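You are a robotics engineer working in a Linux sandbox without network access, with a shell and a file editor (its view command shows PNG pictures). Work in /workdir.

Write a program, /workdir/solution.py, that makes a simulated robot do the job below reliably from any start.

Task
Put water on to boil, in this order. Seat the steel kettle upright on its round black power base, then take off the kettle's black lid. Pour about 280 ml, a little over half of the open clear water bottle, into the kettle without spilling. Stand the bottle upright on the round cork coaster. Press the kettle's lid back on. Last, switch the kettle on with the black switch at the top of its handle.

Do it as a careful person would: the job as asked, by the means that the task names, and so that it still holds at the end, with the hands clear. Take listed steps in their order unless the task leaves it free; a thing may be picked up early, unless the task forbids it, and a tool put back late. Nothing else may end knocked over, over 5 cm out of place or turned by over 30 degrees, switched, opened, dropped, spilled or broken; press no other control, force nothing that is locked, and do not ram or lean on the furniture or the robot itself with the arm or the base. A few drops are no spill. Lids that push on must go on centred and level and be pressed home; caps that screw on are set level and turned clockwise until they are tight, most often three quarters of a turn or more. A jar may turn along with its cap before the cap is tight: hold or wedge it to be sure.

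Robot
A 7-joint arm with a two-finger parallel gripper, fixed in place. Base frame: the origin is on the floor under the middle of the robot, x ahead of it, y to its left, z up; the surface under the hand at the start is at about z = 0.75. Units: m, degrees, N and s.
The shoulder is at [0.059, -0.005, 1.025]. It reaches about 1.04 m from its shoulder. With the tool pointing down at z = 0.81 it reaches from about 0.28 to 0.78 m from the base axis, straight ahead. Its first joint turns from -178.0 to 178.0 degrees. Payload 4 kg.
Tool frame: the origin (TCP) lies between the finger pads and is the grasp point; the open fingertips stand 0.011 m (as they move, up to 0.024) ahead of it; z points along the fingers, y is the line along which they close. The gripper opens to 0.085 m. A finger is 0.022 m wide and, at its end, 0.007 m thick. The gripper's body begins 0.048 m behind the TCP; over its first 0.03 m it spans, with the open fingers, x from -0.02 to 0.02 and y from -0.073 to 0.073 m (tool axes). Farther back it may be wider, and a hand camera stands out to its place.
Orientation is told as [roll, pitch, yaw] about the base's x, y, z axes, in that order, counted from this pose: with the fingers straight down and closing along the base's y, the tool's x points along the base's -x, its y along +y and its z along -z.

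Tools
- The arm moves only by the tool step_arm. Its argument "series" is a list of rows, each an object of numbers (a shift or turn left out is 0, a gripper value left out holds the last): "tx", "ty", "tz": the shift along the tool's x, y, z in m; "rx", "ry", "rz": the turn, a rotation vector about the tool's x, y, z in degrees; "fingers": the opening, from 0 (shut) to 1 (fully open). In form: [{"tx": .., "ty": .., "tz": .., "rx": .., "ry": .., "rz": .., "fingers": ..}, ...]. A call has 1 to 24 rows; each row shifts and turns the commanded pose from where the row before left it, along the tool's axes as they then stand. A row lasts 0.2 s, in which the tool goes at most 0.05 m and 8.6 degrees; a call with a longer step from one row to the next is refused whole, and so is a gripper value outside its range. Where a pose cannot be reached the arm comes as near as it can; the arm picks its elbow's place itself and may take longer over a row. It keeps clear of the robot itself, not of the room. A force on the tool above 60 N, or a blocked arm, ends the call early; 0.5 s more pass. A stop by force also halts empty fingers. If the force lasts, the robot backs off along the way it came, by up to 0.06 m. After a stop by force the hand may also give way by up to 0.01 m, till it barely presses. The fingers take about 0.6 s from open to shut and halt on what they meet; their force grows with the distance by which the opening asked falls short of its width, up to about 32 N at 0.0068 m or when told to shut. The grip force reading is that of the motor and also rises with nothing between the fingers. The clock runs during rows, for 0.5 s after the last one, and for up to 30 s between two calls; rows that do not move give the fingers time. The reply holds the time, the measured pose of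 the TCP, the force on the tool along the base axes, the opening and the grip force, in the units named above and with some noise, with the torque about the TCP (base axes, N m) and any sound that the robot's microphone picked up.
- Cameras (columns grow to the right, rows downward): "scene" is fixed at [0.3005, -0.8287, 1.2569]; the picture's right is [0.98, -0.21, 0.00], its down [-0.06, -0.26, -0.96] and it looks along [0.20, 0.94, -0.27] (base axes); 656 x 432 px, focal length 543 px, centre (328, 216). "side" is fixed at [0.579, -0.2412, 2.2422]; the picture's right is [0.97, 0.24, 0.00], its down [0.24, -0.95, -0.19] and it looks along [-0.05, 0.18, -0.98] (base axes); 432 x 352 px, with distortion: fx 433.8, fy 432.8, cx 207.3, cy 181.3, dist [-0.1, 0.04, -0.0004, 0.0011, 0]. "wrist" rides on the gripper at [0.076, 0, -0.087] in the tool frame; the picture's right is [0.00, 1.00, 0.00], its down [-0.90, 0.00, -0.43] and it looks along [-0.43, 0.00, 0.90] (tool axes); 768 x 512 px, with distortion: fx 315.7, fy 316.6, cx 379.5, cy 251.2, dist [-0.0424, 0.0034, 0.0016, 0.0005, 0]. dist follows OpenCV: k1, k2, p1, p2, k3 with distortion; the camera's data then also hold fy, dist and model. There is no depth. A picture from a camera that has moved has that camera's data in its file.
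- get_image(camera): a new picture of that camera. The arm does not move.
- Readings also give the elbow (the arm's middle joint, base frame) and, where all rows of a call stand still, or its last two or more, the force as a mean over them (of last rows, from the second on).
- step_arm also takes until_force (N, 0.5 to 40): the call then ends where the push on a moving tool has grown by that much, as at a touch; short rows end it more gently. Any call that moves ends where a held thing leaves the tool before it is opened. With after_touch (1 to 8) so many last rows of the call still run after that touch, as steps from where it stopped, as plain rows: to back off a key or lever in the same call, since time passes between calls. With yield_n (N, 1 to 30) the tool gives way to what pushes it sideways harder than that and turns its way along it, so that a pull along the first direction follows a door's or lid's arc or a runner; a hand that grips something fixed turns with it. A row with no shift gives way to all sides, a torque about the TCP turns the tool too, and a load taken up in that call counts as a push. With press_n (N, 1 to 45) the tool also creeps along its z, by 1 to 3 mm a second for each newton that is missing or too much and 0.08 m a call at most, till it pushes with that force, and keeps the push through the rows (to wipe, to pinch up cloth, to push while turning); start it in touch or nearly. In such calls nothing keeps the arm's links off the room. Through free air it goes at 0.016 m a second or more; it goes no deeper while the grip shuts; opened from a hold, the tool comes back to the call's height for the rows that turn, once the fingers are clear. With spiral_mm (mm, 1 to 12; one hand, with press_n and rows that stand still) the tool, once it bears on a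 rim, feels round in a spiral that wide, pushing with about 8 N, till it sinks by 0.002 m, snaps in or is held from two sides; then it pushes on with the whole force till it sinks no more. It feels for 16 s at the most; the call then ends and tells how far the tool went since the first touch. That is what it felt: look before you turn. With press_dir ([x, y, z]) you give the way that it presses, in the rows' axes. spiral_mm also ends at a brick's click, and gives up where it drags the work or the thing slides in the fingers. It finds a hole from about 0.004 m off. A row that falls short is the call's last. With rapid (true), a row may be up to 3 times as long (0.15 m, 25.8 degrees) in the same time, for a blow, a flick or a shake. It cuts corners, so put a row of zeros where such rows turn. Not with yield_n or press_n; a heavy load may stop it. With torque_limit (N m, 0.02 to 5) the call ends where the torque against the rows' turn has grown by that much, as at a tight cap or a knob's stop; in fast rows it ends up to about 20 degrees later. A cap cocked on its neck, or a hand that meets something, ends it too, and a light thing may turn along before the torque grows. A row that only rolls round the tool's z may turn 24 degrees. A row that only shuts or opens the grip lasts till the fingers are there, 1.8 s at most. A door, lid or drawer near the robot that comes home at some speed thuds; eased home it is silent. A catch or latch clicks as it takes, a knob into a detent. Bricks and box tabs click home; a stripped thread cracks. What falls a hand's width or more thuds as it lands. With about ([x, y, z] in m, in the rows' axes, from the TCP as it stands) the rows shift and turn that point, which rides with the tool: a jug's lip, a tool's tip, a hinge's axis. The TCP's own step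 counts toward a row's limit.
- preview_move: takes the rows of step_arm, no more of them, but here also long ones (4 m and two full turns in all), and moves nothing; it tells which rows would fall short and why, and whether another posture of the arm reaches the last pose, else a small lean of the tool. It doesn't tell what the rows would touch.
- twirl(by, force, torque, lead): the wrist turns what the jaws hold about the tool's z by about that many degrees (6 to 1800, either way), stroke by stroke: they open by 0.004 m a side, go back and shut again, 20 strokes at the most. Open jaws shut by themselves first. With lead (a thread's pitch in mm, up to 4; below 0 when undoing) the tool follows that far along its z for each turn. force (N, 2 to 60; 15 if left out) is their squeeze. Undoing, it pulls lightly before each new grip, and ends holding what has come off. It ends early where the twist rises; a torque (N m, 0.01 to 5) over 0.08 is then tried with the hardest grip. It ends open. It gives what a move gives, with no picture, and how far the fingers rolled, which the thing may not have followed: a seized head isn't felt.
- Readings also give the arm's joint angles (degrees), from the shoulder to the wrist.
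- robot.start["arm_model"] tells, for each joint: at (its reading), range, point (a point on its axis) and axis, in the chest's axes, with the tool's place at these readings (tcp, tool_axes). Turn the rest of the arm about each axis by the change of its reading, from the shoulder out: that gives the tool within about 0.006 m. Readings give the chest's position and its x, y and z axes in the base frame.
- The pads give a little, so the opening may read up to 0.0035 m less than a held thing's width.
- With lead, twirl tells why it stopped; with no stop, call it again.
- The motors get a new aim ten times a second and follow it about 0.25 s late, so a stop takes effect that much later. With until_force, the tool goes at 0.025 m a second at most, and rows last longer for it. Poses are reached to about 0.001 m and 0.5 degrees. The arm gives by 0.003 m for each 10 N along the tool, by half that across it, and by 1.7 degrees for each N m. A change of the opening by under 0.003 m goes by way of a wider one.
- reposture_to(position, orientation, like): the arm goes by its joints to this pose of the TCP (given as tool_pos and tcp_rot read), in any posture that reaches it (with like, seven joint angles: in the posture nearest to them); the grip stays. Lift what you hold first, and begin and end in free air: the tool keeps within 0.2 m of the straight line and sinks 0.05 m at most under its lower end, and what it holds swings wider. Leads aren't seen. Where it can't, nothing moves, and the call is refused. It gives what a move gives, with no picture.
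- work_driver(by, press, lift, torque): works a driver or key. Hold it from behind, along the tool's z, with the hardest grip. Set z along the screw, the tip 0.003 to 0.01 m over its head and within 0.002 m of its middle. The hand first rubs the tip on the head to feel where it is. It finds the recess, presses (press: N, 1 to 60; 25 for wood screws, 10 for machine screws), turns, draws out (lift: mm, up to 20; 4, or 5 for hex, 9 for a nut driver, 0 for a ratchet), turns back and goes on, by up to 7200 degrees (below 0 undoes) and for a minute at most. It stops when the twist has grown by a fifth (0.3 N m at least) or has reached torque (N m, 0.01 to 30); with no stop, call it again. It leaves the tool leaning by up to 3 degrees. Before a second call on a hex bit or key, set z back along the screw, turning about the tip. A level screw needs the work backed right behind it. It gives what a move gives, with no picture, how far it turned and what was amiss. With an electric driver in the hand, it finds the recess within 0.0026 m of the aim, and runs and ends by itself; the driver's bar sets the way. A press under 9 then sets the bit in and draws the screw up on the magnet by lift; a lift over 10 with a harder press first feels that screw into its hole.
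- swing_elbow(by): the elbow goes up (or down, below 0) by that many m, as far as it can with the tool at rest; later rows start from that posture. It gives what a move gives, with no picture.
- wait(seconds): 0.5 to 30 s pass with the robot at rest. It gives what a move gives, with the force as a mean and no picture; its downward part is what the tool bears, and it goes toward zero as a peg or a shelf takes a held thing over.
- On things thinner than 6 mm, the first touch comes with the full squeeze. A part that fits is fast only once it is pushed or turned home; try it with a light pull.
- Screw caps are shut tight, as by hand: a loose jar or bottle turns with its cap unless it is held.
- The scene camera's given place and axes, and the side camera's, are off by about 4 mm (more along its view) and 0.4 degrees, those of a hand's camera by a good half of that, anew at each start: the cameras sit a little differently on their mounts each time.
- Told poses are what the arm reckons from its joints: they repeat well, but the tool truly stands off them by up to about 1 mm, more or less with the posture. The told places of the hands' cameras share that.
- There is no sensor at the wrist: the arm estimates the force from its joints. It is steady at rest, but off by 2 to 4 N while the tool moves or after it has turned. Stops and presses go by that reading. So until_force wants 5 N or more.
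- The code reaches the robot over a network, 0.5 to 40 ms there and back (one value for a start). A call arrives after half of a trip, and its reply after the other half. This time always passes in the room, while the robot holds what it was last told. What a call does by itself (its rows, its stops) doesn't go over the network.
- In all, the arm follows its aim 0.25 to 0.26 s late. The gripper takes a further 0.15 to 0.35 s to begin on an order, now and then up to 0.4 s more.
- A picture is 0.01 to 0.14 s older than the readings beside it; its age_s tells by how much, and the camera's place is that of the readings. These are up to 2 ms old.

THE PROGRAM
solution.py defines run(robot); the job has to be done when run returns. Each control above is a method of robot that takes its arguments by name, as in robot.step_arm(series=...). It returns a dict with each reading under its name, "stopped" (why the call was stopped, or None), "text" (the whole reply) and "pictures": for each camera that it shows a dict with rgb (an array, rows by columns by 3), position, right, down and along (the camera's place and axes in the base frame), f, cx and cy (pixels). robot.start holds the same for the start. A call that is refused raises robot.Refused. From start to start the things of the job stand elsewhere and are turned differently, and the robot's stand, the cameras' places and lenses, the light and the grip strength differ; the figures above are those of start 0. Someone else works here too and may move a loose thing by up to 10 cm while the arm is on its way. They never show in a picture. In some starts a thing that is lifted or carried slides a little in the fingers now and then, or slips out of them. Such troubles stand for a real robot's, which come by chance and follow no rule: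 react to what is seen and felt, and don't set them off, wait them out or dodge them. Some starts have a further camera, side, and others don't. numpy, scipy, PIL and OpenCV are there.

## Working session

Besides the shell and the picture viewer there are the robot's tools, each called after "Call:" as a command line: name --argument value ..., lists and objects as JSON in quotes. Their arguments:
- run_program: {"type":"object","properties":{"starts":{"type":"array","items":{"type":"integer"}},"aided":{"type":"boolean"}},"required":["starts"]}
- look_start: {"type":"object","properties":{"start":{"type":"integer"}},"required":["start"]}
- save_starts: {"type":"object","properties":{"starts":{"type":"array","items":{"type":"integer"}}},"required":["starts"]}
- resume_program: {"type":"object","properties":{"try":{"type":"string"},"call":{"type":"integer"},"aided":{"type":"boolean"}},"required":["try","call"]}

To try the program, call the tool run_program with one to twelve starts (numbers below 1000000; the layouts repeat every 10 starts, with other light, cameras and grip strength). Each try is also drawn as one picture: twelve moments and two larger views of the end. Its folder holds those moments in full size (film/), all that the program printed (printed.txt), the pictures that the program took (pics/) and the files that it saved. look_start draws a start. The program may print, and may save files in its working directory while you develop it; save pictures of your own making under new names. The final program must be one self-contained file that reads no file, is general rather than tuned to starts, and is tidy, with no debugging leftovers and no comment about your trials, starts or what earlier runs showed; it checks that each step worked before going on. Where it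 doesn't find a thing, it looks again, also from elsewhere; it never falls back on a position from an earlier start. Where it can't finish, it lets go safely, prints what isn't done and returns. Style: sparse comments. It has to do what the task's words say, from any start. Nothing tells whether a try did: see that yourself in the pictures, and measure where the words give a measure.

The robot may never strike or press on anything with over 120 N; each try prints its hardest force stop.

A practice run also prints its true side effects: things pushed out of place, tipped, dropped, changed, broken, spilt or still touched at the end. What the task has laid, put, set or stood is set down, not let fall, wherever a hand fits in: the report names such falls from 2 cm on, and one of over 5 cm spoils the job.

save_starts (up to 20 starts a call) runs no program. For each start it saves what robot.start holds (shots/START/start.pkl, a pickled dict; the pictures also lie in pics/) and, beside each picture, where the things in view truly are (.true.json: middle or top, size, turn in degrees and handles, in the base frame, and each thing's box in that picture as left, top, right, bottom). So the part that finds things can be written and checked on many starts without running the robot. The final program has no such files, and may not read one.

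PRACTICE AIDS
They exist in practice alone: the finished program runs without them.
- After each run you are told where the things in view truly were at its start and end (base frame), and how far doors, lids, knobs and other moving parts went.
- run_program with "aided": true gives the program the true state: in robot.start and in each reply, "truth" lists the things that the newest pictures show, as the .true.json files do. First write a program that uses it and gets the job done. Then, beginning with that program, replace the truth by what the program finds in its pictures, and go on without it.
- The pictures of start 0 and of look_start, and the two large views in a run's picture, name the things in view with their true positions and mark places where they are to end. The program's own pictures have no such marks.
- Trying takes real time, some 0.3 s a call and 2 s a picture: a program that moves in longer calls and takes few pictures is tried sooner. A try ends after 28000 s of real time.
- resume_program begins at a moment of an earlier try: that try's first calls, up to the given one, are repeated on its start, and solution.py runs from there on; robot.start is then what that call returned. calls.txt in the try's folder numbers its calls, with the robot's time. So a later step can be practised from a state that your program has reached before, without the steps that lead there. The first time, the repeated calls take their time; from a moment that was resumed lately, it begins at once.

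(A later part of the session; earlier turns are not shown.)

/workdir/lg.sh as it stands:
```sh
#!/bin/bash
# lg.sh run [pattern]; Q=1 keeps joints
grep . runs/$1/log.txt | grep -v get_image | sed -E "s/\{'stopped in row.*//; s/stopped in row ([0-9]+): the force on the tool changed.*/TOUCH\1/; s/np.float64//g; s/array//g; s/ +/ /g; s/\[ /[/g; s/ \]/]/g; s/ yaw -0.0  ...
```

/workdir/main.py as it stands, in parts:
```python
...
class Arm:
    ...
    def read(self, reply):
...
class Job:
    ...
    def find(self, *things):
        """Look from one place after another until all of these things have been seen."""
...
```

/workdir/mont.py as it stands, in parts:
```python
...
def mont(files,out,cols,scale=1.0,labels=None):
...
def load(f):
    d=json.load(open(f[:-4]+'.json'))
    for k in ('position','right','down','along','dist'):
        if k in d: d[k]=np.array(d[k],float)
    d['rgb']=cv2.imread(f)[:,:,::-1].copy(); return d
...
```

```bash
cd /workdir && W=210 ./lg.sh 060_start218 | sed -n '/== pour/,/== close_kettle/p'
```

```text
== pour t=137.3
 plan cost 4.76 of 201 cpu 3.3 {grasp: -105/62, , aim: ((-107.2962998512428), 90), rise: .99, height: .99, spot: [. . .006] yaw -120.0}
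 #88 t147.6 repo0 p[.5609 -.0382 1.0701] F[.8 -1.8 1.7] w0.0503/0 T[.688 .083 .776]/-150/0 
 #89 t149.0 step1 p[.5609 -.0382 1.07] F[.5 -2.1 1.1] w0.0853/0 T[.688 .083 .776]/-150/0 
 obs bottle [1v 1.00/39 ..3.. 3v 1.00/73] [.5392 -.1179 .75] ERR [-1.8 .1 .5] tt 0
 #91 t151.0 step7 p[.5594 -.0384 .9045] F[-.2 -1.2 1.3] w0.0853/0 T[.688 .083 .776]/-150/0 
 obs bottle [1v 1.00/71 ..3.. 3v .77/92] [.5397 -.1176 .75] ERR [-1.3 .4 .5] tt 0
 #93 t152.5 step4 p[.5557 -.0579 .8952] F[.1 -.6 1.3] w0.0853/0 T[.541 -.118 .854]/-108/0 
 #94 t154.4 step7 p[.5415 -.1136 .8628] F[. -.4 2.7] w0.0853/0 T[.541 -.118 .854]/-108/0 
 #95 t157.3 step6 p[.5414 -.1137 .8638] F[.8 -.6 3.6] w0.0558/20 T[.541 -.118 .855]/-107/0 
 grip bottle [1v .99/185 1v .99/186] slid [-3.6 .6 3.] rot [-. . -.] tilt .2 ERR [-1.8 -2. -2.7] tt 0
 #97 t159.0 step5 p[.5414 -.1138 .8829] F[-.6 -.7 -4.6] w0.0558/20 T[.541 -.119 .874]/-107/0 
 grip bottle [1v .99/184 1v 1.00/185] slid [-3.6 .6 2.9] rot [-.1 .5 -.] tilt .6 ERR [-1.8 -.9 -2.5] tt 0
 plan cost 3.72 of 15 cpu .3 {grasp: -105/62, aim: ((-107.2962998512428), 90), rise: .99, height: .99, spot: [. . .006] yaw -120.0}
 #99 t161.6 step12 p[.5418 -.1132 1.0023] F[-.7 -1.1 1.3] w0.0503/0 T[.537 -.112 .854]/-104/0 stopped in row 8: the held thing left the tool; the commanded pose is now the measured one
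Setback: the arm stopped: stopped in row 8: the held thing left the tool; the commanded pose is now the measured one.
== recover t=161.6
 #100 t163.5 step7 p[.5413 -.1131 1.0419] F[.4 -.9 2.] w0.0503/0 T[.537 -.112 .854]/-104/0 
 plan cost .16 of 21 cpu .1 {grasp: -105/62, height: .865, spot: [.5397 -.1176 .75] yaw -105.0}
 #101 t164.8 step3 p[.5411 -.1131 1.0415] F[.7 -.7 2.3] w0.0503/0 T[.537 -.112 .854]/-104/0 
 #102 t165.9 step3 p[.5421 -.1129 1.0414] F[-.2 -1.7 2.4] w0.0500/0 T[.537 -.112 .854]/-104/0 
 grip bottle False [1v .19/34 ..77.. 1v .00/0] slid [-3.6 .6 2.9] rot [-.1 .5 -.] tilt .2 ERR [2.8 -7.1 176.] tt 0
 #104 t168.7 step3 p[.5414 -.1106 1.0427] F[. -1.7 1.4] w0.0503/0 T[.537 -.112 .854]/-104/0 
 grip bottle False [1v .19/33 ..77.. 1v .00/0] slid [-3.6 .6 2.9] rot [-.1 .5 -.] tilt .3 ERR [2.2 -4.9 177.3] tt 0
 #106 t174.5 step10 p[.539 -.1148 .8997] F[-4.5 -3.7 22.5] w0.0551/21 T[.54 -.11 .855]/-104/1 
 grip bottle [1v .17/36 ..77.. 1v .31/16] slid [-6. .6 42.1] rot [-.2 -15.3 -.] tilt 16.8 ERR [-8. -27. -1.2] tt 1
 #108 t177.8 step5 p[.5453 -.106 .9098] F[.5 -1.5 -4.7] w0.0547/19 T[.549 -.094 .867]/-106/9 
 #109 t178.8 wait0 p[.5449 -.1069 .9098] F[.8 -1.1 -5.6] w0.0547/20 T[.549 -.095 .867]/-106/9 
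 #110 t181.2 step13 p[.5446 -.1079 .8999] F[.7 .7 1.1] w0.0547/20 T[.548 -.096 .857]/-106/8 TOUCH9
 #111 t182.2 wait0 p[.5446 -.1079 .8999] F[.8 .6 1.5] w0.0547/20 T[.548 -.096 .857]/-106/8 
 !! water bottle moved [.548 -.096 .857] -> [.55 -.088 .856] tilt 4 yaw -106.0
 #112 t184.5 step6 p[.5437 -.1074 .9] F[.3 1.3 4.] w0.0847/0 T[.55 -.088 .856]/-106/4 
 !! water bottle moved [.55 -.088 .856] -> [.553 -.081 .854] tilt 0 yaw -106.0
 #113 t186.8 step9 p[.5602 -.0441 .9622] F[-.9 .9 1.2] w0.0847/0 T[.553 -.081 .854]/-106/0 
 obs bottle [1v .00/0 ..5.. 1v 1.00/74] [.5518 -.0807 .75] yaw -105.0 ERR [-1.2 .3 .5] tt 0
 #117 t188.8 step5 p[.5604 -.0442 1.07] F[-.4 . 1.] w0.0847/0 T[.553 -.081 .854]/-106/0 
 obs bottle [1v 1.00/43 ..3.. 3v 1.00/117] [.5517 -.0807 .75] yaw -105.0 ERR [-1.3 .3 .5] tt 0
 #119 t190.1 step3 p[.5603 -.044 1.0696] F[.1 .7 1.4] w0.0847/0 T[.553 -.081 .854]/-106/0 
== find_astray t=190.1
 plan cost .36 of 8 cpu .0 {}
 #120 t196.2 repo0 p[.4946 -.0728 1.1999] F[-.4 .9 .5] w0.0847/0 T[.553 -.081 .854]/-106/0 
 obs bottle [1v 1.00/27 ..3.. 1v 1.00/27] [.5507 -.0806 .75] yaw -105.0 ERR [-2.3 .4 .5] tt 0
== pour t=196.2
 plan cost 4.97 of 182 cpu 2.6 {grasp: 15/62, , aim: ((-107.2962998512428), 90), rise: .99, height: .99, spot: [. . .006] yaw -120.0}
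 #122 t205.2 repo0 p[.5509 .0024 1.0701] F[-2.3 -1.1 1.7] w0.0847/0 T[.553 -.081 .854]/-106/0 
 #123 t205.9 step1 p[.5507 .0022 1.0698] F[-2.2 -1.1 1.9] w0.0847/0 T[.553 -.081 .854]/-106/0 
 obs bottle [1v 1.00/39 ..3.. 2v 1.00/66] [.5513 -.0808 .75] yaw -105.0 ERR [-1.7 .2 .5] tt 0
 #125 t208.0 step7 p[.5517 .0007 .9051] F[-2.1 -.7 2.] w0.0847/0 T[.553 -.081 .854]/-106/0 
 obs bottle [1v .99/71 ..3.. 3v .80/109] [.5515 -.0802 .75] yaw -105.0 ERR [-1.5 .8 .5] tt 0
 #127 t209.6 step4 p[.5515 -.0172 .895] F[-2.1 . 1.9] w0.0847/0 T[.553 -.081 .854]/-106/0 
 #128 t211.5 step7 p[.5517 -.0773 .8635] F[-1.2 .3 1.9] w0.0847/0 T[.553 -.081 .854]/-106/0 
 #129 t214.9 step6 p[.5519 -.0765 .8639] F[. .1 3.7] w0.0568/31 T[.552 -.081 .855]/-106/0 
 grip bottle [1v .37/74 1v .89/167] slid [-3.5 1.1 3.1] rot [-. . .] tilt .3 ERR [-1.3 -2.1 -2.7] tt 0
 #131 t216.6 step5 p[.5515 -.0768 .8827] F[-2.8 . -3.9] w0.0564/30 T[.552 -.081 .874]/-106/0 
 grip bottle [1v .94/172 1v .99/182] slid [-3.5 1.1 3.3] rot [.4 .6 .] tilt .5 ERR [-1.6 -2.2 -3.2] tt 0
 plan cost 3.70 of 20 cpu .3 {grasp: 15/62, aim: ((-107.2962998512428), 90), rise: .99, height: .99, spot: [. . .006] yaw -120.0}
 #133 t220.0 step12 p[.5521 -.0762 1.1071] F[.3 -.3 -3.5] w0.0564/29 T[.552 -.08 1.096]/-102/0 
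 #134 t223.7 step16 p[.829 .0828 1.1062] F[-1.6 -1.2 -2.1] w0.0564/21 T[.833 .082 1.095]/-25/1 
 #135 t226.0 step8 p[.8296 .0828 .9808] F[-.4 -.9 -2.5] w0.0564/21 T[.833 .082 .97]/-25/1 
 grip bottle [1v .99/182 1v .99/182] slid [-3.5 1.1 5.6] rot [-. -.8 -.] tilt 1.6 ERR [2.7 -2.4 -3.2] tt 1
 obs open kettle [1v .81/73 ..7.. 2v .85/161] [.7996 -.0321 .763] yaw -149.9 ERR [-4.2 .1 .] dyaw .1 tt 0
 #137 t229.4 step12 p[.8243 .0688 .9873] F[-1.4 -.1 -5.1] w0.0564/22 T[.83 .075 .979]/-23/41 
 grip bottle [1v .99/181 1v .99/182] slid [-3.5 1.1 6.1] rot [-.3 -.8 -.] tilt 39.9 ERR [3. -. -3.6] tt 40
 obs open kettle [1v 1.00/39 ..18.. 1v 1.00/39] [.7996 -.0321 .763] yaw -149.9 ERR [-4.2 .1 .] dyaw .1 tt 0
 #141 t236.7 step24 p[.8255 .0742 .9733] F[.5 2.1 -4.5] w0.0564/22 T[.832 .084 .972]/-18/80 
 #142 t242.0 step24 p[.8259 .0738 .973] F[.5 1.7 -2.9] w0.0564/21 T[.832 .084 .973]/-17/88 
 #143 t247.3 step24 p[.8258 .074 .9732] F[.8 1.8 -3.2] w0.0564/21 T[.832 .084 .973]/-17/88 
 grip bottle [1v .85/156 1v .86/158] slid [-3.5 1.1 6.1] rot [-1. -.7 -.] tilt 87.2 ERR [4.3 2. -1.6] tt 88
 #145 t250.4 step8 p[.8238 .0675 .9863] F[-1.4 .1 -.4] w0.0564/21 T[.829 .074 .978]/-23/41 
 #146 t252.9 step10 p[.8286 .0833 .9829] F[-.6 -.7 -.7] w0.0564/20 T[.832 .083 .972]/-25/2 
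 #147 t254.9 wait0 p[.8289 .0832 .9832] F[-1.6 -1. -1.4] w0.0564/21 T[.832 .083 .972]/-25/2 
 grip bottle [1v .98/180 1v .99/181] slid [-3.5 1.1 6.] rot [-.3 -.8 -.] tilt .9 ERR [2.9 -2.6 -3.2] tt 2
About 299 ml are poured.
== stand_bottle t=254.9
 plan cost 1.13 of 5 cpu .1 {grasp: 15/62, height: .99, spot: [. . .006] yaw -120.0}
 #149 t258.0 step8 p[.8298 .0846 1.1105] F[-1.9 -.9 -1.9] w0.0564/21 T[.833 .084 1.099]/-25/1 
 #150 t261.9 step17 p[.4847 -.178 1.1125] F[-.6 -1. .] w0.0558/19 T[.485 -.179 1.101]/-96/0 
 grip bottle [1v .96/185 1v .98/189] slid [-3.5 1.1 6.3] rot [.3 -2.6 .] tilt 2.1 ERR [-1.5 -5. -3.1] tt 0
 obs coaster [1v .00/0 ..4.. 1v .00/0] [.3522 -.2783 .75] ERR [-.8 .7 .]
 #154 t264.5 step8 p[.3562 -.2731 1.1095] F[.2 1.8 -1.2] w0.0558/19 T[.356 -.275 1.098]/-124/1 
 grip bottle [1v .98/191 1v .99/193] slid [-3.5 1.1 5.9] rot [.1 -2.5 .] tilt 1.9 ERR [-4.1 -3.6 -2.7] tt 1
 obs coaster [1v .00/0 ..4.. 1v .00/0] [.3522 -.2783 .75] ERR [-.8 .7 .]
 #158 t268.0 step13 p[.3563 -.2728 .8992] F[.1 .8 1.2] w0.0551/17 T[.356 -.273 .886]/-122/1 
 grip bottle [1v .97/190 1v .97/190] slid [-3.4 1.1 7.7] rot [.1 -3.8 -.] tilt 1.7 ERR [-4.2 -5.2 -2.8] tt 1
 #160 t269.3 step3 p[.3558 -.2733 .8918] F[. -.2 -.9] w0.0551/17 T[.356 -.274 .879]/-121/2 
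 #161 t270.3 wait0 p[.3559 -.2733 .892] F[. -.1 -.9] w0.0551/17 T[.356 -.274 .879]/-121/2 
 #162 t273.2 step18 p[.3562 -.273 .8739] F[.3 -.4 .8] w0.0551/17 T[.357 -.273 .861]/-121/2 TOUCH12
 #163 t274.2 wait0 p[.3562 -.2728 .8739] F[.4 . .7] w0.0551/17 T[.357 -.273 .861]/-121/2 
 #164 t275.3 step3 p[.3563 -.2728 .8738] F[.5 .2 3.1] w0.0551/18 T[.357 -.273 .861]/-121/2 
 #165 t276.4 wait0 p[.3563 -.2728 .8738] F[.7 .3 3.3] w0.0551/17 T[.357 -.273 .861]/-121/2 
 !! water bottle moved [.357 -.273 .861] -> [.359 -.269 .86] tilt 0 yaw -121.0
 #166 t279.3 step6 p[.3562 -.2727 .8739] F[.8 . .3] w0.0853/0 T[.359 -.269 .86]/-121/0 
 #167 t282.4 step9 p[.3935 -.207 .9197] F[-.7 -.2 .4] w0.0853/0 T[.359 -.269 .86]/-121/0 
 obs bottle [1v .94/72 ..5.. 1v .96/74] [.3581 -.2683 .756] yaw -119.9 ERR [-.9 .7 .5] tt 0
 #171 t284.5 step6 p[.3936 -.2069 1.0705] F[-.9 . -.3] w0.0853/0 T[.359 -.269 .86]/-121/0 
 obs bottle [1v 1.00/41 ..3.. 3v .83/109] [.3578 -.2686 .756] yaw -119.9 ERR [-1.2 .4 .5] tt 0
== close_kettle t=284.5
```

```bash
cd /workdir && cat runs/059_start214/calls.txt | cut -c1-140 | sed -n '95,215p' | awk '{printf "%s | ", $0} END {print ""}' | cut -c1-6000
```

```text
95 146.4 s wait | 96 147.5 s step_arm | 97 148.5 s wait | 98 151.6 s step_arm | 99 153.9 s step_arm | 100 153.9 s get_image | 101 155.8 s step_arm | 102 155.8 s get_image | 103 157.0 s step_arm | 104 163.7 s reposture_to | 105 163.7 s get_image | 106 172.3 s reposture_to | 107 173.1 s step_arm | 108 173.1 s get_image | 109 175.1 s step_arm | 110 175.1 s get_image | 111 176.6 s step_arm | 112 178.5 s step_arm | 113 180.6 s step_arm | 114 180.6 s get_image | 115 182.3 s step_arm | 116 182.3 s get_image | 117 184.6 s step_arm | 118 187.3 s step_arm | 119 188.4 s step_arm | 120 188.4 s get_image | 121 192.0 s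 step_arm | 122 192.0 s get_image | 123 192.6 s get_image | 124 192.7 s get_image | 125 198.9 s step_arm | 126 204.2 s step_arm | 127 209.5 s step_arm | 128 209.5 s get_image | 129 212.3 s step_arm | 130 214.4 s step_arm | 131 216.9 s step_arm | 132 218.9 s wait | 133 219.0 s get_image | 134 220.2 s step_arm | 135 222.0 s step_arm | 136 222.0 s get_image | 137 222.1 s get_image | 138 222.2 s get_image | 139 224.4 s step_arm | 140 224.4 s get_image | 141 224.6 s get_image | 142 224.6 s get_image | 143 226.7 s step_arm | 144 226.7 s get_image | 145 227.9 s step_arm | 146 228.9 s wait | 147 231.7 s step_arm | 148 232.7 s wait | 149 233.8 s step_arm | 150 234.8 s wait | 151 238.0 s step_arm | 152 240.3 s step_arm | 153 240.3 s get_image | 154 240.4 s get_image | 155 240.5 s get_image | 156 242.3 s step_arm | 157 242.3 s get_image | 158 243.5 s step_arm | 159 245.4 s reposture_to | 160 246.1 s step_arm | 161 246.1 s get_image | 162 247.9 s step_arm | 163 247.9 s get_image | 164 249.3 s step_arm | 165 251.2 s step_arm | 166 254.3 s step_arm | 167 254.3 s get_image | 168 255.9 s step_arm | 169 255.9 s get_image | 170 257.8 s step_arm | 171 258.9 s step_arm | 172 258.9 s get_image | 173 259.0 s get_image | 174 259.1 s get_image | 175 260.3 s step_arm | 176 260.3 s get_image | 177 260.5 s get_image | 178 260.5 s get_image | 179 262.6 s step_arm | 180 262.6 s get_image | 181 263.8 s step_arm | 182 264.8 s wait | 183 267.5 s step_arm | 184 268.5 s wait | 185 269.6 s step_arm | 186 270.6 s wait | 187 274.2 s step_arm | 188 276.5 s step_arm | 189 276.5 s get_image | 190 278.3 s step_arm | 191 278.3 s get_image | 192 285.2 s reposture_to | 193 285.2 s get_image | 194 292.8 s reposture_to | 195 294.1 s step_arm | 196 294.1 s get_image | 197 296.4 s step_arm | 198 296.4 s get_image | 199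 297.9 s step_arm | 200 299.6 s step_arm | 201 301.8 s step_arm | 202 301.8 s get_image | 203 304.4 s step_arm | 204 304.4 s get_image | 205 306.6 s step_arm | 206 307.7 s step_arm | 207 307.7 s get_image | 208 310.2 s step_arm | 209 310.2 s get_image | 210 310.3 s get_image | 211 310.4 s get_image | 212 311.9 s step_arm | 213 311.9 s get_image | 214 313.1 s step_arm | 215 314.1 s wait | 
```

```bash
cd /workdir && python3 - <<'P'
import glob,re,numpy as np
for d in sorted(glob.glob('runs/058*')+glob.glob('runs/060*')+glob.glob('runs/057*')):
    try: L=open(d+'/log.txt').read()
    except: continue
    out=[]
    for a,b,lo,hi in (('== seat_kettle','== open_kettle',.009,.023),('== open_kettle','== pour',.02,.03),('== pour','== close_kettle',.052,.06)):
        s=L[L.find(a):L.find(b)]
        w=np.array([(float(x),float(y)) for x,y in re.findall(r' w(0\.\d+)/(\d+)',s)])
        w=w[(w[:,0]>lo)&(w[:,0]<hi)&(w[:,1]>3)]
        out.append(f"{w[:,0].min():.4f}-{w[:,0].max():.4f} F {w[:,1].min():.0f}/{np.median(w[:,1]):.0f}/{w[:,1].max():.0f}")
    print(d[-12:],' | '.join(out))
P
grep -l "held thing left" runs/*/log.txt | while read f; do echo "$f $(grep -E '^== |held thing left' $f | grep -B1 'held thing' | grep '==' | tr '\n' ' ')"; done | cut -c1-150
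```

```text
057_start160 0.0143-0.0143 F 37/38/38 | 0.0259-0.0259 F 38/39/39 | 0.0551-0.0551 F 25/25/26
057_start162 0.0144-0.0144 F 27/28/28 | 0.0259-0.0259 F 28/29/29 | 0.0555-0.0559 F 19/19/20
057_start163 0.0144-0.0144 F 26/26/27 | 0.0264-0.0264 F 26/26/27 | 0.0573-0.0573 F 23/24/25
057_start165 0.0144-0.0144 F 25/26/26 | 0.0264-0.0264 F 24/25/26 | 0.0568-0.0568 F 23/24/25
057_start167 0.0143-0.0143 F 37/37/37 | 0.0260-0.0260 F 37/38/38 | 0.0539-0.0543 F 21/22/23
058_start161 0.0144-0.0148 F 21/22/22 | 0.0263-0.0263 F 20/21/22 | 0.0565-0.0565 F 13/14/14
058_start164 0.0145-0.0145 F 40/40/41 | 0.0260-0.0260 F 41/42/42 | 0.0556-0.0561 F 24/25/26
058_start170 0.0144-0.0144 F 38/38/38 | 0.0261-0.0261 F 38/38/39 | 0.0555-0.0555 F 23/24/25
058_start171 0.0147-0.0147 F 27/28/28 | 0.0265-0.0265 F 28/29/29 | 0.0556-0.0556 F 18/19/20
058_start172 0.0148-0.0148 F 37/38/38 | 0.0260-0.0260 F 37/38/39 | 0.0552-0.0556 F 24/25/26
058_start173 0.0143-0.0143 F 27/27/28 | 0.0262-0.0262 F 27/28/28 | 0.0567-0.0570 F 27/27/28
058_start174 0.0143-0.0149 F 20/21/21 | 0.0260-0.0260 F 19/20/21 | 0.0577-0.0580 F 16/20/20
058_start175 0.0145-0.0148 F 24/24/25 | 0.0264-0.0264 F 24/25/25 | 0.0571-0.0576 F 21/22/23
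058_start176 0.0144-0.0144 F 25/26/26 | 0.0264-0.0264 F 27/27/28 | 0.0556-0.0556 F 17/18/18
058_start177 0.0144-0.0144 F 36/37/37 | 0.0260-0.0260 F 37/38/38 | 0.0552-0.0556 F 21/22/22
058_start178 0.0144-0.0144 F 40/41/42 | 0.0262-0.0262 F 42/42/43 | 0.0547-0.0551 F 21/22/23
058_start179 0.0144-0.0147 F 29/30/30 | 0.0262-0.0262 F 30/31/31 | 0.0563-0.0563 F 29/30/30
060_start211 0.0144-0.0144 F 24/24/25 | 0.0262-0.0262 F 24/25/25 | 0.0557-0.0560 F 14/14/15
060_start214 0.0148-0.0156 F 19/21/21 | 0.0260-0.0260 F 21/21/22 | 0.0576-0.0580 F 19/19/20
060_start217 0.0144-0.0144 F 38/39/39 | 0.0260-0.0260 F 39/40/40 | 0.0528-0.0532 F 18/19/20
060_start218 0.0143-0.0143 F 31/32/32 | 0.0265-0.0265 F 30/31/32 | 0.0547-0.0568 F 17/20/31
runs/014_start105/log.txt == close_kettle t=223.9 
runs/021_start117/log.txt == open_kettle t=92.8 
runs/022_start121/log.txt == close_kettle t=216.2 
runs/022_start127/log.txt == open_kettle t=131.5 
runs/022_start129/log.txt == open_kettle t=64.9 
runs/023_start121/log.txt 
runs/027_start129/log.txt 
runs/029_start139/log.txt == open_kettle t=55.3 
runs/033_start139/log.txt 
runs/034_start139/log.txt 
runs/035_start139/log.txt 
runs/036_start139/log.txt 
runs/039_start139/log.txt 
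runs/048_start156/log.txt == slide_lid t=135.0 
runs/049_start150/log.txt == lever_lid t=276.0 
runs/049_start156/log.txt == find_astray t=116.6 
runs/055_start156/log.txt == slide_lid t=542.6 == slide_lid t=619.2 == slide_lid t=653.0 == slide_lid t=688.9 
runs/060_start218/log.txt == pour t=137.3 
```

```bash
cd /workdir && ls runs | sed 's/_.*//' | uniq -c | awk '{printf "%s:%s ", $2, $1}'; echo; grep -n -i "squeez\|crush\|dent" e*.py lib0.py runs/00*/printed.txt runs/01*/printed.txt 2>/dev/null | cut -c1-200 | head -20; grep -n "0\.05" sol_030.py | grep -i "bottle\|squeez" | cut -c1-200
```

```text
002:1 003:1 004:1 005:2 006:1 007:1 008:1 009:1 010:1 012:4 013:6 014:10 015:1 016:1 017:1 018:1 019:1 020:1 021:10 022:10 023:1 024:1 025:1 026:1 027:1 028:10 029:10 030:10 031:1 032:1 033:1 034:1 035:1 036:1 037:1 038:1 039:1 040:1 041:1 042:1 043:1 044:4 045:4 046:3 047:2 048:4 049:4 050:1 051:1 052:1 053:1 054:1 055:1 056:1 057:5 058:12 059:10 060:4 
489:    colour = np.log(view.sample(view.rgb, view.project(apply(bottle, [arc + (0, 0, z) for z in levels]))) + 0.05)
```

```bash
cd /workdir && for r in 012 013 014 021 022 028 029 030 044 048 057; do f=$(ls -d runs/${r}_* | head -1); echo "$r: $(grep -A2 '^BOTTLE_GRASPS' $f/solution.py | tr -s ' \n' ' ' | cut -c1-260)"; done; grep -n "fingers\|grip(" e_*.py e[0-9].py | cut -c1-160 | head -40
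```

```text
012: BOTTLE_GRASPS = [(Grasp(BOTTLE, turn(z=heading), shift(-0.003, 0, 0.106) @ hand(0, 65), shift(z=-0.09), FULL_OPENING, 0.056, 0.05), 0.0) for heading in range(-120, 121, 15)] 
013: BOTTLE_GRASPS = [(Grasp(BOTTLE, turn(z=heading), shift(-0.003, 0, 0.106) @ hand(0, 65), shift(z=-0.09), FULL_OPENING, 0.056, 0.05), 0.0) for heading in range(-120, 121, 15)] 
014: BOTTLE_GRASPS = [(Grasp(BOTTLE, turn(z=heading), shift(-0.003, 0, 0.106) @ hand(0, 65), shift(z=-0.09), FULL_OPENING, 0.056, 0.05), 0.0) for heading in range(-120, 121, 15)] 
021: BOTTLE_GRASPS = [(Grasp(BOTTLE, turn(z=heading), shift(-0.003, 0, 0.106) @ hand(0, 65), shift(z=-0.09), FULL_OPENING, 0.056, 0.05), 0.0) for heading in range(-120, 121, 15)] 
022: BOTTLE_GRASPS = [(Grasp(BOTTLE, turn(z=heading), shift(-0.003, 0, 0.106) @ hand(0, 65), shift(z=-0.09), FULL_OPENING, 0.056, 0.05), 0.0) for heading in range(-120, 121, 15)] 
028: BOTTLE_GRASPS = [(Grasp(BOTTLE, turn(z=heading), shift(-0.003, 0, 0.106) @ hand(0, 65), shift(z=-0.09), FULL_OPENING, 0.056, 0.05), 0.0) for heading in range(-120, 121, 15)] 
029: BOTTLE_GRASPS = [(Grasp(BOTTLE, turn(z=heading), shift(-0.003, 0, 0.113) @ hand(0, 62), shift(z=-0.09), FULL_OPENING, 0.056, 0.05), 0.0) for heading in range(-120, 121, 15)] 
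030: BOTTLE_GRASPS = [(Grasp(BOTTLE, turn(z=heading), shift(-0.003, 0, 0.113) @ hand(0, 62), shift(z=-0.09), FULL_OPENING, 0.056, 0.05), 0.0) for heading in range(-120, 121, 15)] 
044: BOTTLE_GRASPS = [(Grasp(BOTTLE, turn(z=heading), shift(-0.003, 0, 0.113) @ hand(0, 62), shift(z=-0.09), FULL_OPENING, 0.056, 0.05), 0.0) for heading in range(-120, 121, 15)] 
048: BOTTLE_GRASPS = [(Grasp(BOTTLE, turn(z=heading), shift(-0.003, 0, 0.113) @ hand(0, 62), shift(z=-0.09), FULL_OPENING, 0.056, 0.05), 0.0) for heading in range(-120, 121, 15)] 
057: BOTTLE_GRASPS = [(Grasp(BOTTLE, turn(z=heading), shift(-0.003, 0, 0.113) @ hand(0, 62), shift(z=-0.09), FULL_OPENING, 0.056, 0.05), 0.0) for heading in range(-120, 121, 15)] 
e_8.py:68:            raise Setback("the lid has slid in the fingers")
e2.py:5:        arm.move(up); a = f(); arm.feel(shift(z=-0.03) @ up, 5); arm.fingers(*closing_widths(job.grasp)[-2:0:-1]); b = f(); arm.fingers(*closing_widths(
e3.py:7:    arm.fingers(*closing_widths(g)[1:])
e4.py:7:    arm.fingers(*closing_widths(g)[1:])
e5.py:6:    arm.fingers(.085)
e6.py:8:    arm.fingers(.085)
e6.py:13:    for w in (.081, .0775, .074): arm.fingers(w); sc.view()
e7.py:6:    job.grasp = g; arm.fingers(.042); sc.places[KETTLE] = _true(LID) @ inverse(LID_SEAT)
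e7.py:8:    arm.fingers(*closing_widths(g)[1:])
e8.py:4:    arm.fingers(.05); arm.move(hover(arm.pose))
e9.py:5:    arm.fingers(.05); arm.move(hover(arm.pose))
```

```bash
cd /workdir && python3 - <<'P'
import glob,re,numpy as np
rows=[]
for d in sorted(glob.glob('runs/0*')):
    try: L=open(d+'/log.txt').read()
    except: continue
    if '== pour' not in L or '== close_kettle' not in L: continue
    s=L[L.find('== pour'):L.find('== close_kettle')]
    w=np.array([(float(x),float(y)) for x,y in re.findall(r' w(0\.\d+)/(\d+)',s)])
    if not len(w): continue
    w=w[(w[:,0]>.04)&(w[:,0]<.06)&(w[:,1]>3)]
    g=re.findall(r'grip bottle .*slid \[(.*?)\] rot \[(.*?)\]',s)
    if not g: continue
    sl=np.array([a.split() for a,b in g],float);ro=np.array([b.split() for a,b in g],float)
    rows.append(f"{d[5:8]}/{d[-3:]} w{w[:,0].min()*1e3:.0f} F{np.median(w[:,1]):.0f} dz{sl[-1,2]-sl[0,2]:.0f} r{ro[np.abs(ro[:,1]).argmax(),1]:.0f}")
print(' | '.join(rows))
P
```

```text
012/rt8 w55 F29 dz0 r-2 | 013/rt1 w56 F18 dz1 r-0 | 013/rt3 w56 F29 dz0 r-0 | 013/rt4 w55 F15 dz3 r-0 | 013/rt5 w56 F24 dz-0 r-0 | 013/rt6 w57 F23 dz-0 r-0 | 013/rt8 w55 F29 dz-0 r-0 | 014/100 w56 F24 dz0 r-0 | 014/101 w57 F20 dz-1 r-0 | 014/102 w57 F18 dz0 r-0 | 014/103 w57 F23 dz-0 r-0 | 014/104 w58 F21 dz-0 r-0 | 014/105 w55 F21 dz1 r-0 | 014/106 w55 F21 dz-0 r0 | 014/107 w54 F20 dz-0 r-0 | 014/108 w56 F29 dz0 r0 | 014/109 w56 F24 dz-1 r0 | 021/100 w56 F23 dz-0 r0 | 021/111 w55 F21 dz-0 r2 | 021/112 w55 F18 dz4 r-3 | 021/113 w57 F22 dz-0 r0 | 021/114 w55 F19 dz0 r1 | 021/116 w54 F21 dz-0 r0 | 021/117 w53 F19 dz-0 r-2 | 021/118 w56 F17 dz0 r2 | 021/119 w56 F25 dz-0 r0 | 022/115 w56 F20 dz0 r1 | 022/121 w56 F14 dz15 r-16 | 022/122 w55 F22 dz0 r-0 | 022/123 w57 F23 dz0 r-0 | 022/124 w56 F13 dz0 r-0 | 022/126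 w56 F20 dz0 r-1 | 022/127 w54 F18 dz8 r-7 | 022/128 w55 F18 dz2 r1 | 022/129 w55 F25 dz0 r0 | 028/120 w54 F26 dz1 r1 | 028/127 w55 F21 dz1 r-2 | 028/131 w56 F15 dz-0 r0 | 028/132 w55 F19 dz0 r-8 | 028/134 w56 F12 dz0 r-1 | 028/135 w54 F21 dz4 r2 | 028/136 w56 F20 dz1 r-2 | 028/138 w56 F15 dz1 r1 | 028/139 w56 F16 dz2 r-1 | 029/120 w55 F26 dz1 r1 | 029/127 w54 F21 dz3 r2 | 029/133 w58 F18 dz0 r1 | 029/139 w56 F22 dz2 r-4 | 029/141 w56 F17 dz0 r-1 | 029/142 w55 F25 dz-0 r1 | 029/144 w57 F29 dz0 r1 | 029/145 w54 F20 dz2 r-2 | 029/146 w54 F21 dz0 r1 | 029/148 w55 F26 dz0 r1 | 057/160 w55 F25 dz1 r2 | 057/162 w56 F19 dz0 r-2 | 057/163 w57 F24 dz1 r-2 | 057/165 w57 F24 dz0 r1 | 057/167 w54 F22 dz1 r1 | 058/161 w56 F14 dz-0 r0 | 058/164 w56 F25 dz0 r1 | 058/170 w56 F24 dz0 r1 | 058/171 w56 F19 dz-0 r0 | 058/172 w55 F25 dz-0 r0 | 058/173 w57 F27 dz0 r-0 | 058/174 w58 F20 dz1 r-1 | 058/175 w57 F22 dz0 r0 | 058/176 w56 F18 dz0 r1 | 058/177 w55 F22 dz0 r1 | 058/178 w55 F22 dz10 r-8 | 058/179 w56 F30 dz0 r0 | 060/211 w56 F14 dz4 r-3 | 060/214 w58 F19 dz0 r1 | 060/217 w53 F19 dz2 r-0 | 060/218 w55 F20 dz5 r-15
```

```bash
cd /workdir && grep -h -A14 "== slide_lid" runs/04[89]*/log.txt runs/05*/log.txt | grep -oE " w0\.0[78][0-9]+/[0-9]+" | sort | uniq -c | awk '{printf "%s x%s, ", $2, $1}'; echo; ls runs/059_start214/pics | grep png | tr '\n' ' '; cat mont.py
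```

```text
w0.0732/0 x1, w0.0745/0 x1, w0.0756/2 x1, w0.0759/3 x1, w0.0763/10 x1, w0.0767/7 x1, w0.0768/9 x1, w0.0772/9 x1, w0.0773/10 x1, w0.0773/11 x1, w0.0775/10 x1, w0.0775/11 x3, w0.0775/8 x1, w0.0775/9 x1, w0.0780/10 x1, w0.0780/11 x3, w0.0780/12 x1, w0.0780/13 x1, w0.0780/14 x1, w0.0780/18 x1, w0.0780/9 x1, w0.0784/15 x1, w0.0788/12 x1, w0.0789/16 x3, w0.0801/21 x1, w0.0832/0 x1, w0.0835/0 x2, w0.0836/0 x2, w0.0837/0 x4, w0.0840/0 x23, w0.0840/1 x1, w0.0845/1 x1, w0.0848/0 x8, w0.0852/0 x34, w0.0853/0 x11, 
000_scene.png 000_side.png 000_wrist.png 003_wrist.png 004_scene.png 005_side.png 009_wrist.png 011_wrist.png 016_wrist.png 019_wrist.png 022_wrist.png 023_scene.png 024_side.png 026_wrist.png 027_scene.png 028_side.png 030_wrist.png 044_wrist.png 046_wrist.png 049_wrist.png 053_wrist.png 055_wrist.png 060_wrist.png 062_wrist.png 066_wrist.png 068_wrist.png 071_wrist.png 082_wrist.png 084_wrist.png 087_wrist.png 091_wrist.png 093_wrist.png 098_wrist.png 100_wrist.png 105_wrist.png 107_wrist.png 109_wrist.png 120_wrist.png 122_wrist.png 126_wrist.png 130_wrist.png 132_wrist.png 136_wrist.png 139_wrist.png 143_wrist.png 146_wrist.png 147_scene.png 148_side.png 153_wrist.png 159_wrist.png 162_wrist.png 163_scene.png 164_side.png 166_wrist.png 167_scene.png 168_side.png 170_wrist.png 180_wrist.png 181_scene.png 182_side.png 184_wrist.png 188_wrist.png 190_wrist.png 195_wrist.png 197_wrist.png 200_wrist.png 201_scene.png 202_side.png 204_wrist.png 205_scene.png 206_side.png 208_wrist.png 218_wrist.png 220_wrist.png 222_wrist.png 226_wrist.png 228_wrist.png 232_wrist.png 234_wrist.png 237_wrist.png 240_wrist.png 241_scene.png 242_side.png 244_wrist.png 256_wrist.png 258_wrist.png 261_wrist.png 263_wrist.png 274_wrist.png 276_wrist.png import sys,cv2,numpy as np
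def mont(files,out,cols,scale=1.0,labels=None):
    ims=[cv2.imread(f) if isinstance(f,str) else f for f in files]
    ims=[cv2.resize(i,None,fx=scale,fy=scale,interpolation=cv2.INTER_AREA if scale<1 else cv2.INTER_CUBIC) for i in ims]
    h=max(i.shape[0] for i in ims);w=max(i.shape[1] for i in ims)
    rows=(len(ims)+cols-1)//cols
    M=np.zeros((rows*h,cols*w,3),np.uint8)
    for k,i in enumerate(ims):
        r,c=divmod(k,cols);M[r*h:r*h+i.shape[0],c*w:c*w+i.shape[1]]=i
        if labels: cv2.putText(M,str(labels[k]),(c*w+4,r*h+16),0,0.55,(0,255,255),1)
    cv2.imwrite(out,M)
import glob,json
def g(f,gam=0.55): return (255*(cv2.imread(f)/255.)**gam).astype(np.uint8)
def load(f):
    d=json.load(open(f[:-4]+'.json'))
    for k in ('position','right','down','along','dist'):
        if k in d: d[k]=np.array(d[k],float)
    d['rgb']=cv2.imread(f)[:,:,::-1].copy(); return d
from lib0 import *
def rect(cam,o,u,v,ur,vr,res=0.0003,gam=0.5,grid=0.01):
    a=np.arange(ur[0],ur[1],res);b=np.arange(vr[1],vr[0],-res)
    P=np.asarray(o)+a[None,:,None]*u+b[:,None,None]*v
    uv=project(cam,P).astype(np.float32)
    im=cv2.remap(cam['rgb'][:,:,::-1],uv[...,0],uv[...,1],cv2.INTER_CUBIC)
    im=(255*(im/255.)**gam).astype(np.uint8);ov=im.copy()
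    if grid:
      for k in range(int(np.ceil(ur[0]/grid)),int(ur[1]/grid)+1):
        x=int(round((k*grid-ur[0])/res));cv2.line(ov,(x,0),(x,9999),(0,255,255),1)
        if k%2==0:
            for t in (im,ov): cv2.putText(t,str(round(k*grid*1000)),(x+1,12),0,0.4,(0,0,255),1)
      for k in range(int(np.ceil(vr[0]/grid)),int(vr[1]/grid)+1):
        y=int(round((vr[1]-k*grid)/res));cv2.line(ov,(0,y),(9999,y),(0,255,255),1)
        if k%2==0:
            for t in (im,ov): cv2.putText(t,str(round(k*grid*1000)),(1,y-1),0,0.4,(0,0,255),1)
    return cv2.addWeighted(im,0.75,ov,0.25,0)
```

```bash
cd /workdir && python3 - <<'P'
from mont import *
d='runs/059_start214/pics/'
ns=[120,122,153,159,162,166,170,180,184,188,190,195]
import os
fs=sorted(glob.glob(d+'*wrist.png'))
fs=[f for f in fs if 150<int(os.path.basename(f)[:3])<210][:12]
mont([g(f,.7)[:,134:634] for f in fs],'v/a.png',4,.55,[os.path.basename(f)[:3] for f in fs])
for f in fs:
    p=load(f);print(os.path.basename(f),p['position'].round(3),p['along'].round(2),p['right'].round(2))
P
```

```text
153_wrist.png [0.643 0.022 0.975] [-0.45 -0.89 -0.01] [-0.02 -0.01  1.  ]
159_wrist.png [ 0.54  -0.034  1.097] [ 0.25 -0.48 -0.84] [-0.88 -0.48  0.01]
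162_wrist.png [ 0.455 -0.042  1.098] [ 0.09 -0.49 -0.87] [-0.98 -0.21  0.01]
166_wrist.png [ 0.307 -0.044  1.099] [-0.14 -0.47 -0.87] [-0.97  0.26  0.01]
170_wrist.png [ 0.306 -0.051  1.019] [-0.11 -0.42 -0.9 ] [-0.97  0.25  0.01]
180_wrist.png [0.322 0.016 1.048] [-0.11 -0.41 -0.91] [-0.97  0.25  0.  ]
184_wrist.png [0.322 0.016 1.186] [-0.11 -0.41 -0.91] [-0.97  0.25  0.  ]
188_wrist.png [0.334 0.057 1.178] [-0.16 -0.57 -0.8 ] [-0.97  0.26  0.  ]
190_wrist.png [0.333 0.056 1.019] [-0.16 -0.58 -0.8 ] [-0.96  0.26  0.  ]
195_wrist.png [ 0.312 -0.02   0.978] [-0.16 -0.57 -0.81] [-0.97  0.26  0.  ]
197_wrist.png [ 0.313 -0.02   0.999] [-0.15 -0.57 -0.81] [-0.97  0.26 -0.  ]
200_wrist.png [ 0.312 -0.017  1.088] [-0.15 -0.58 -0.8 ] [-0.97  0.26 -0.  ]
```

View /workdir/v/a.png

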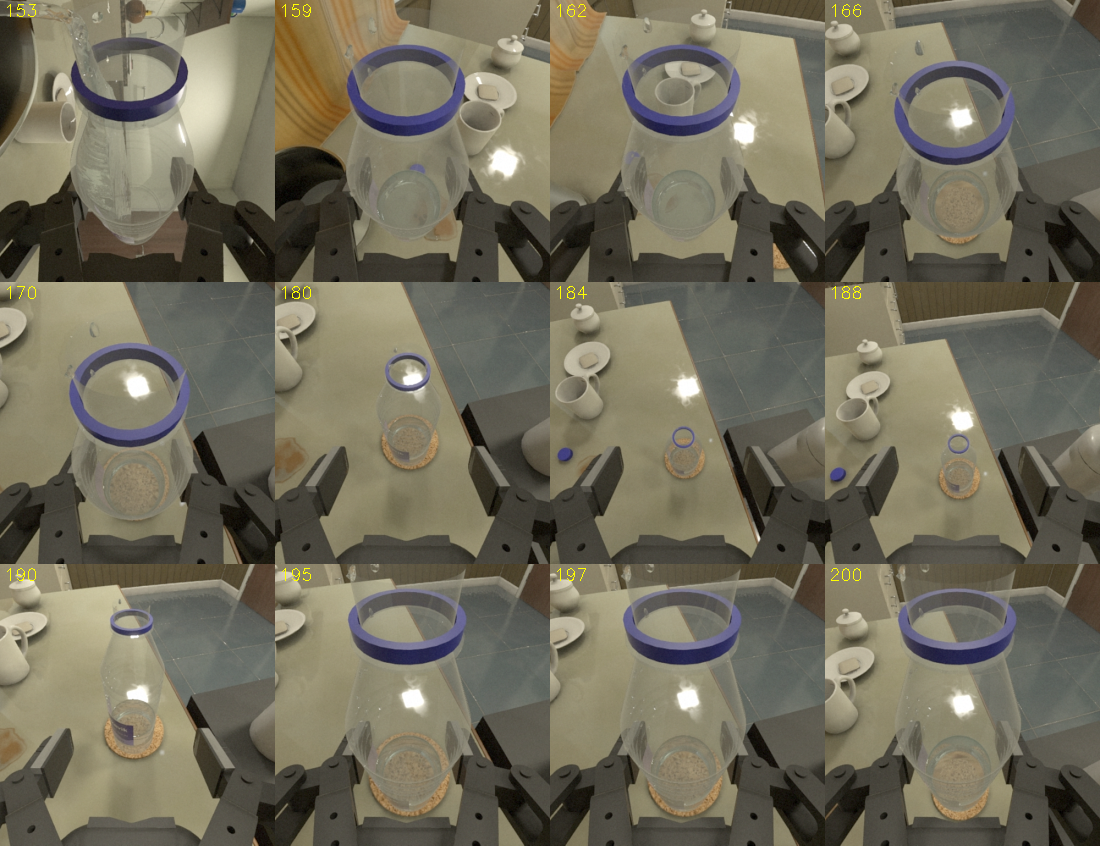

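```bash
cd /workdir && cat rp.py; cat viz.py | head -40; nproc
```

```text
# offline replay of logged observations
from viz import *
import main,re,os,sys
np.set_printoptions(suppress=True,linewidth=180,precision=4)
TH={t.name:t for t in (KETTLE,OPEN_KETTLE,LID,BASE,COASTER,BOTTLE)}
class Run:
    Refused=ValueError
    def __init__(s,name):
        s.d='runs/'+name;s.name=name;s.log=[]
        with open(s.d+'/log.pkl','rb') as f:
            try:
                while 1: s.log.append(pickle.load(f))
            except EOFError: pass
        calls=[int(l.split()[0][1:]) for l in open(s.d+'/log.txt') if 'get_image' in l and l.strip().startswith('#')]
        fs=[f for f in sorted(glob.glob(s.d+'/pics/*.png')) if '/000_' not in f]
        s.files=dict(zip(calls,fs));n=int(name.split('start')[1])
        s.start=pickle.load(open(f'shots/{n if os.path.exists(f"shots/{n}") else n%10}/start.pkl','rb'))
        if os.path.exists(s.d+'/start.pkl'): s.start=pickle.load(open(s.d+'/start.pkl','rb'))
        s.start['pictures']={f[f.rindex('_')+1:-4]:load(f) for f in glob.glob(s.d+'/pics/000_*.png') or fs[:3]}
    def near(s,n):
        lo=n
        while lo in s.files: lo-=1
        hi=n+1
        while hi in s.files: hi+=1
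        out={s.files[i][s.files[i].rindex('_')+1:-4]:s.files[i] for i in range(lo+1,hi)}
        return out if n else {c:s.d+f'/pics/000_{c}.png' for c in s.start['pictures']}
    def get_image(s,camera):
        f=s.near(s.n).get(camera)
        p=load(f) if f else {**s.start['pictures'][camera],'position':np.array([0,0,-9.]),'along':np.array([0,0,-1.]),'right':np.array([1.,0,0]),'down':np.array([0,-1.,0])}
        return {'pictures':{camera:p}}
    def job(s,e):
        s.n=e['n'];j=Job(s);a,sc=j.arm,j.scene
        a.pose,a.width,a.posture=e['tool'],e['width'],e['posture']
        for k,p in e['places'].items(): sc.put(TH[k],p)
        sc.errors=dict(e['errors']);sc.held=TH.get(e['held']);sc.grip=sc.first_grip=e['grip']
        return j
    def pic(s,c='wrist'): return s.get_image(c)['pictures'][c]
def err(th,p,e):
    t=e['true'][th.name];c={BOTTLE:(0,0,.1045),LID:(.0024,0,.026)}.get(th,(0,0,0))
    return np.r_[(apply(p,c)-apply(t,c))*1000,wrap(yaw_of(p)-yaw_of(t)) if th.marks else 0].round(1)
from main import *
import pickle,glob,time,json
from lib0 import rmat
from mont import load,mont,g
NOM=shift(0.0757,0,-0.0879)@turn(y=-25.48)@turn(z=90)
def overlay(pic,v,shape,tint,size=600,reach=0.002,box_=None,gam=0.55):
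    P,n=v.outline(shape);uv=v.project(P);P2,n2,uv2,_=v.edges(shape,tint,reach)
    h,w=v.grey.shape
    ok=(uv[:,0]>0)&(uv[:,0]<w)&(uv[:,1]>0)&(uv[:,1]<h)
    if box_ is None and ok.any():
        lo=np.maximum(uv[ok].min(0)-15,0).astype(int);hi=np.minimum(uv[ok].max(0)+15,[w,h]).astype(int)
    elif box_ is None or box_=='all': lo,hi=np.array([0,0]),np.array([w,h])
    else: lo,hi=np.array(box_[:2]),np.array(box_[2:])
    S=size/max(hi-lo)
    im=255*(pic['rgb'][:,:,::-1]/255.)**gam;im[...,0]+=50*(1-v.clear)
    im=np.clip(im,0,255)[lo[1]:hi[1],lo[0]:hi[0]].astype(np.uint8)
    im=cv2.resize(im,None,fx=S,fy=S,interpolation=cv2.INTER_CUBIC)
    for U,c in ((uv[ok],(0,0,255)),(uv2,(0,255,0))):
        for u in U: cv2.circle(im,tuple(((u-lo+.5)*S).astype(int)),1,c,-1)
    return im
2
```

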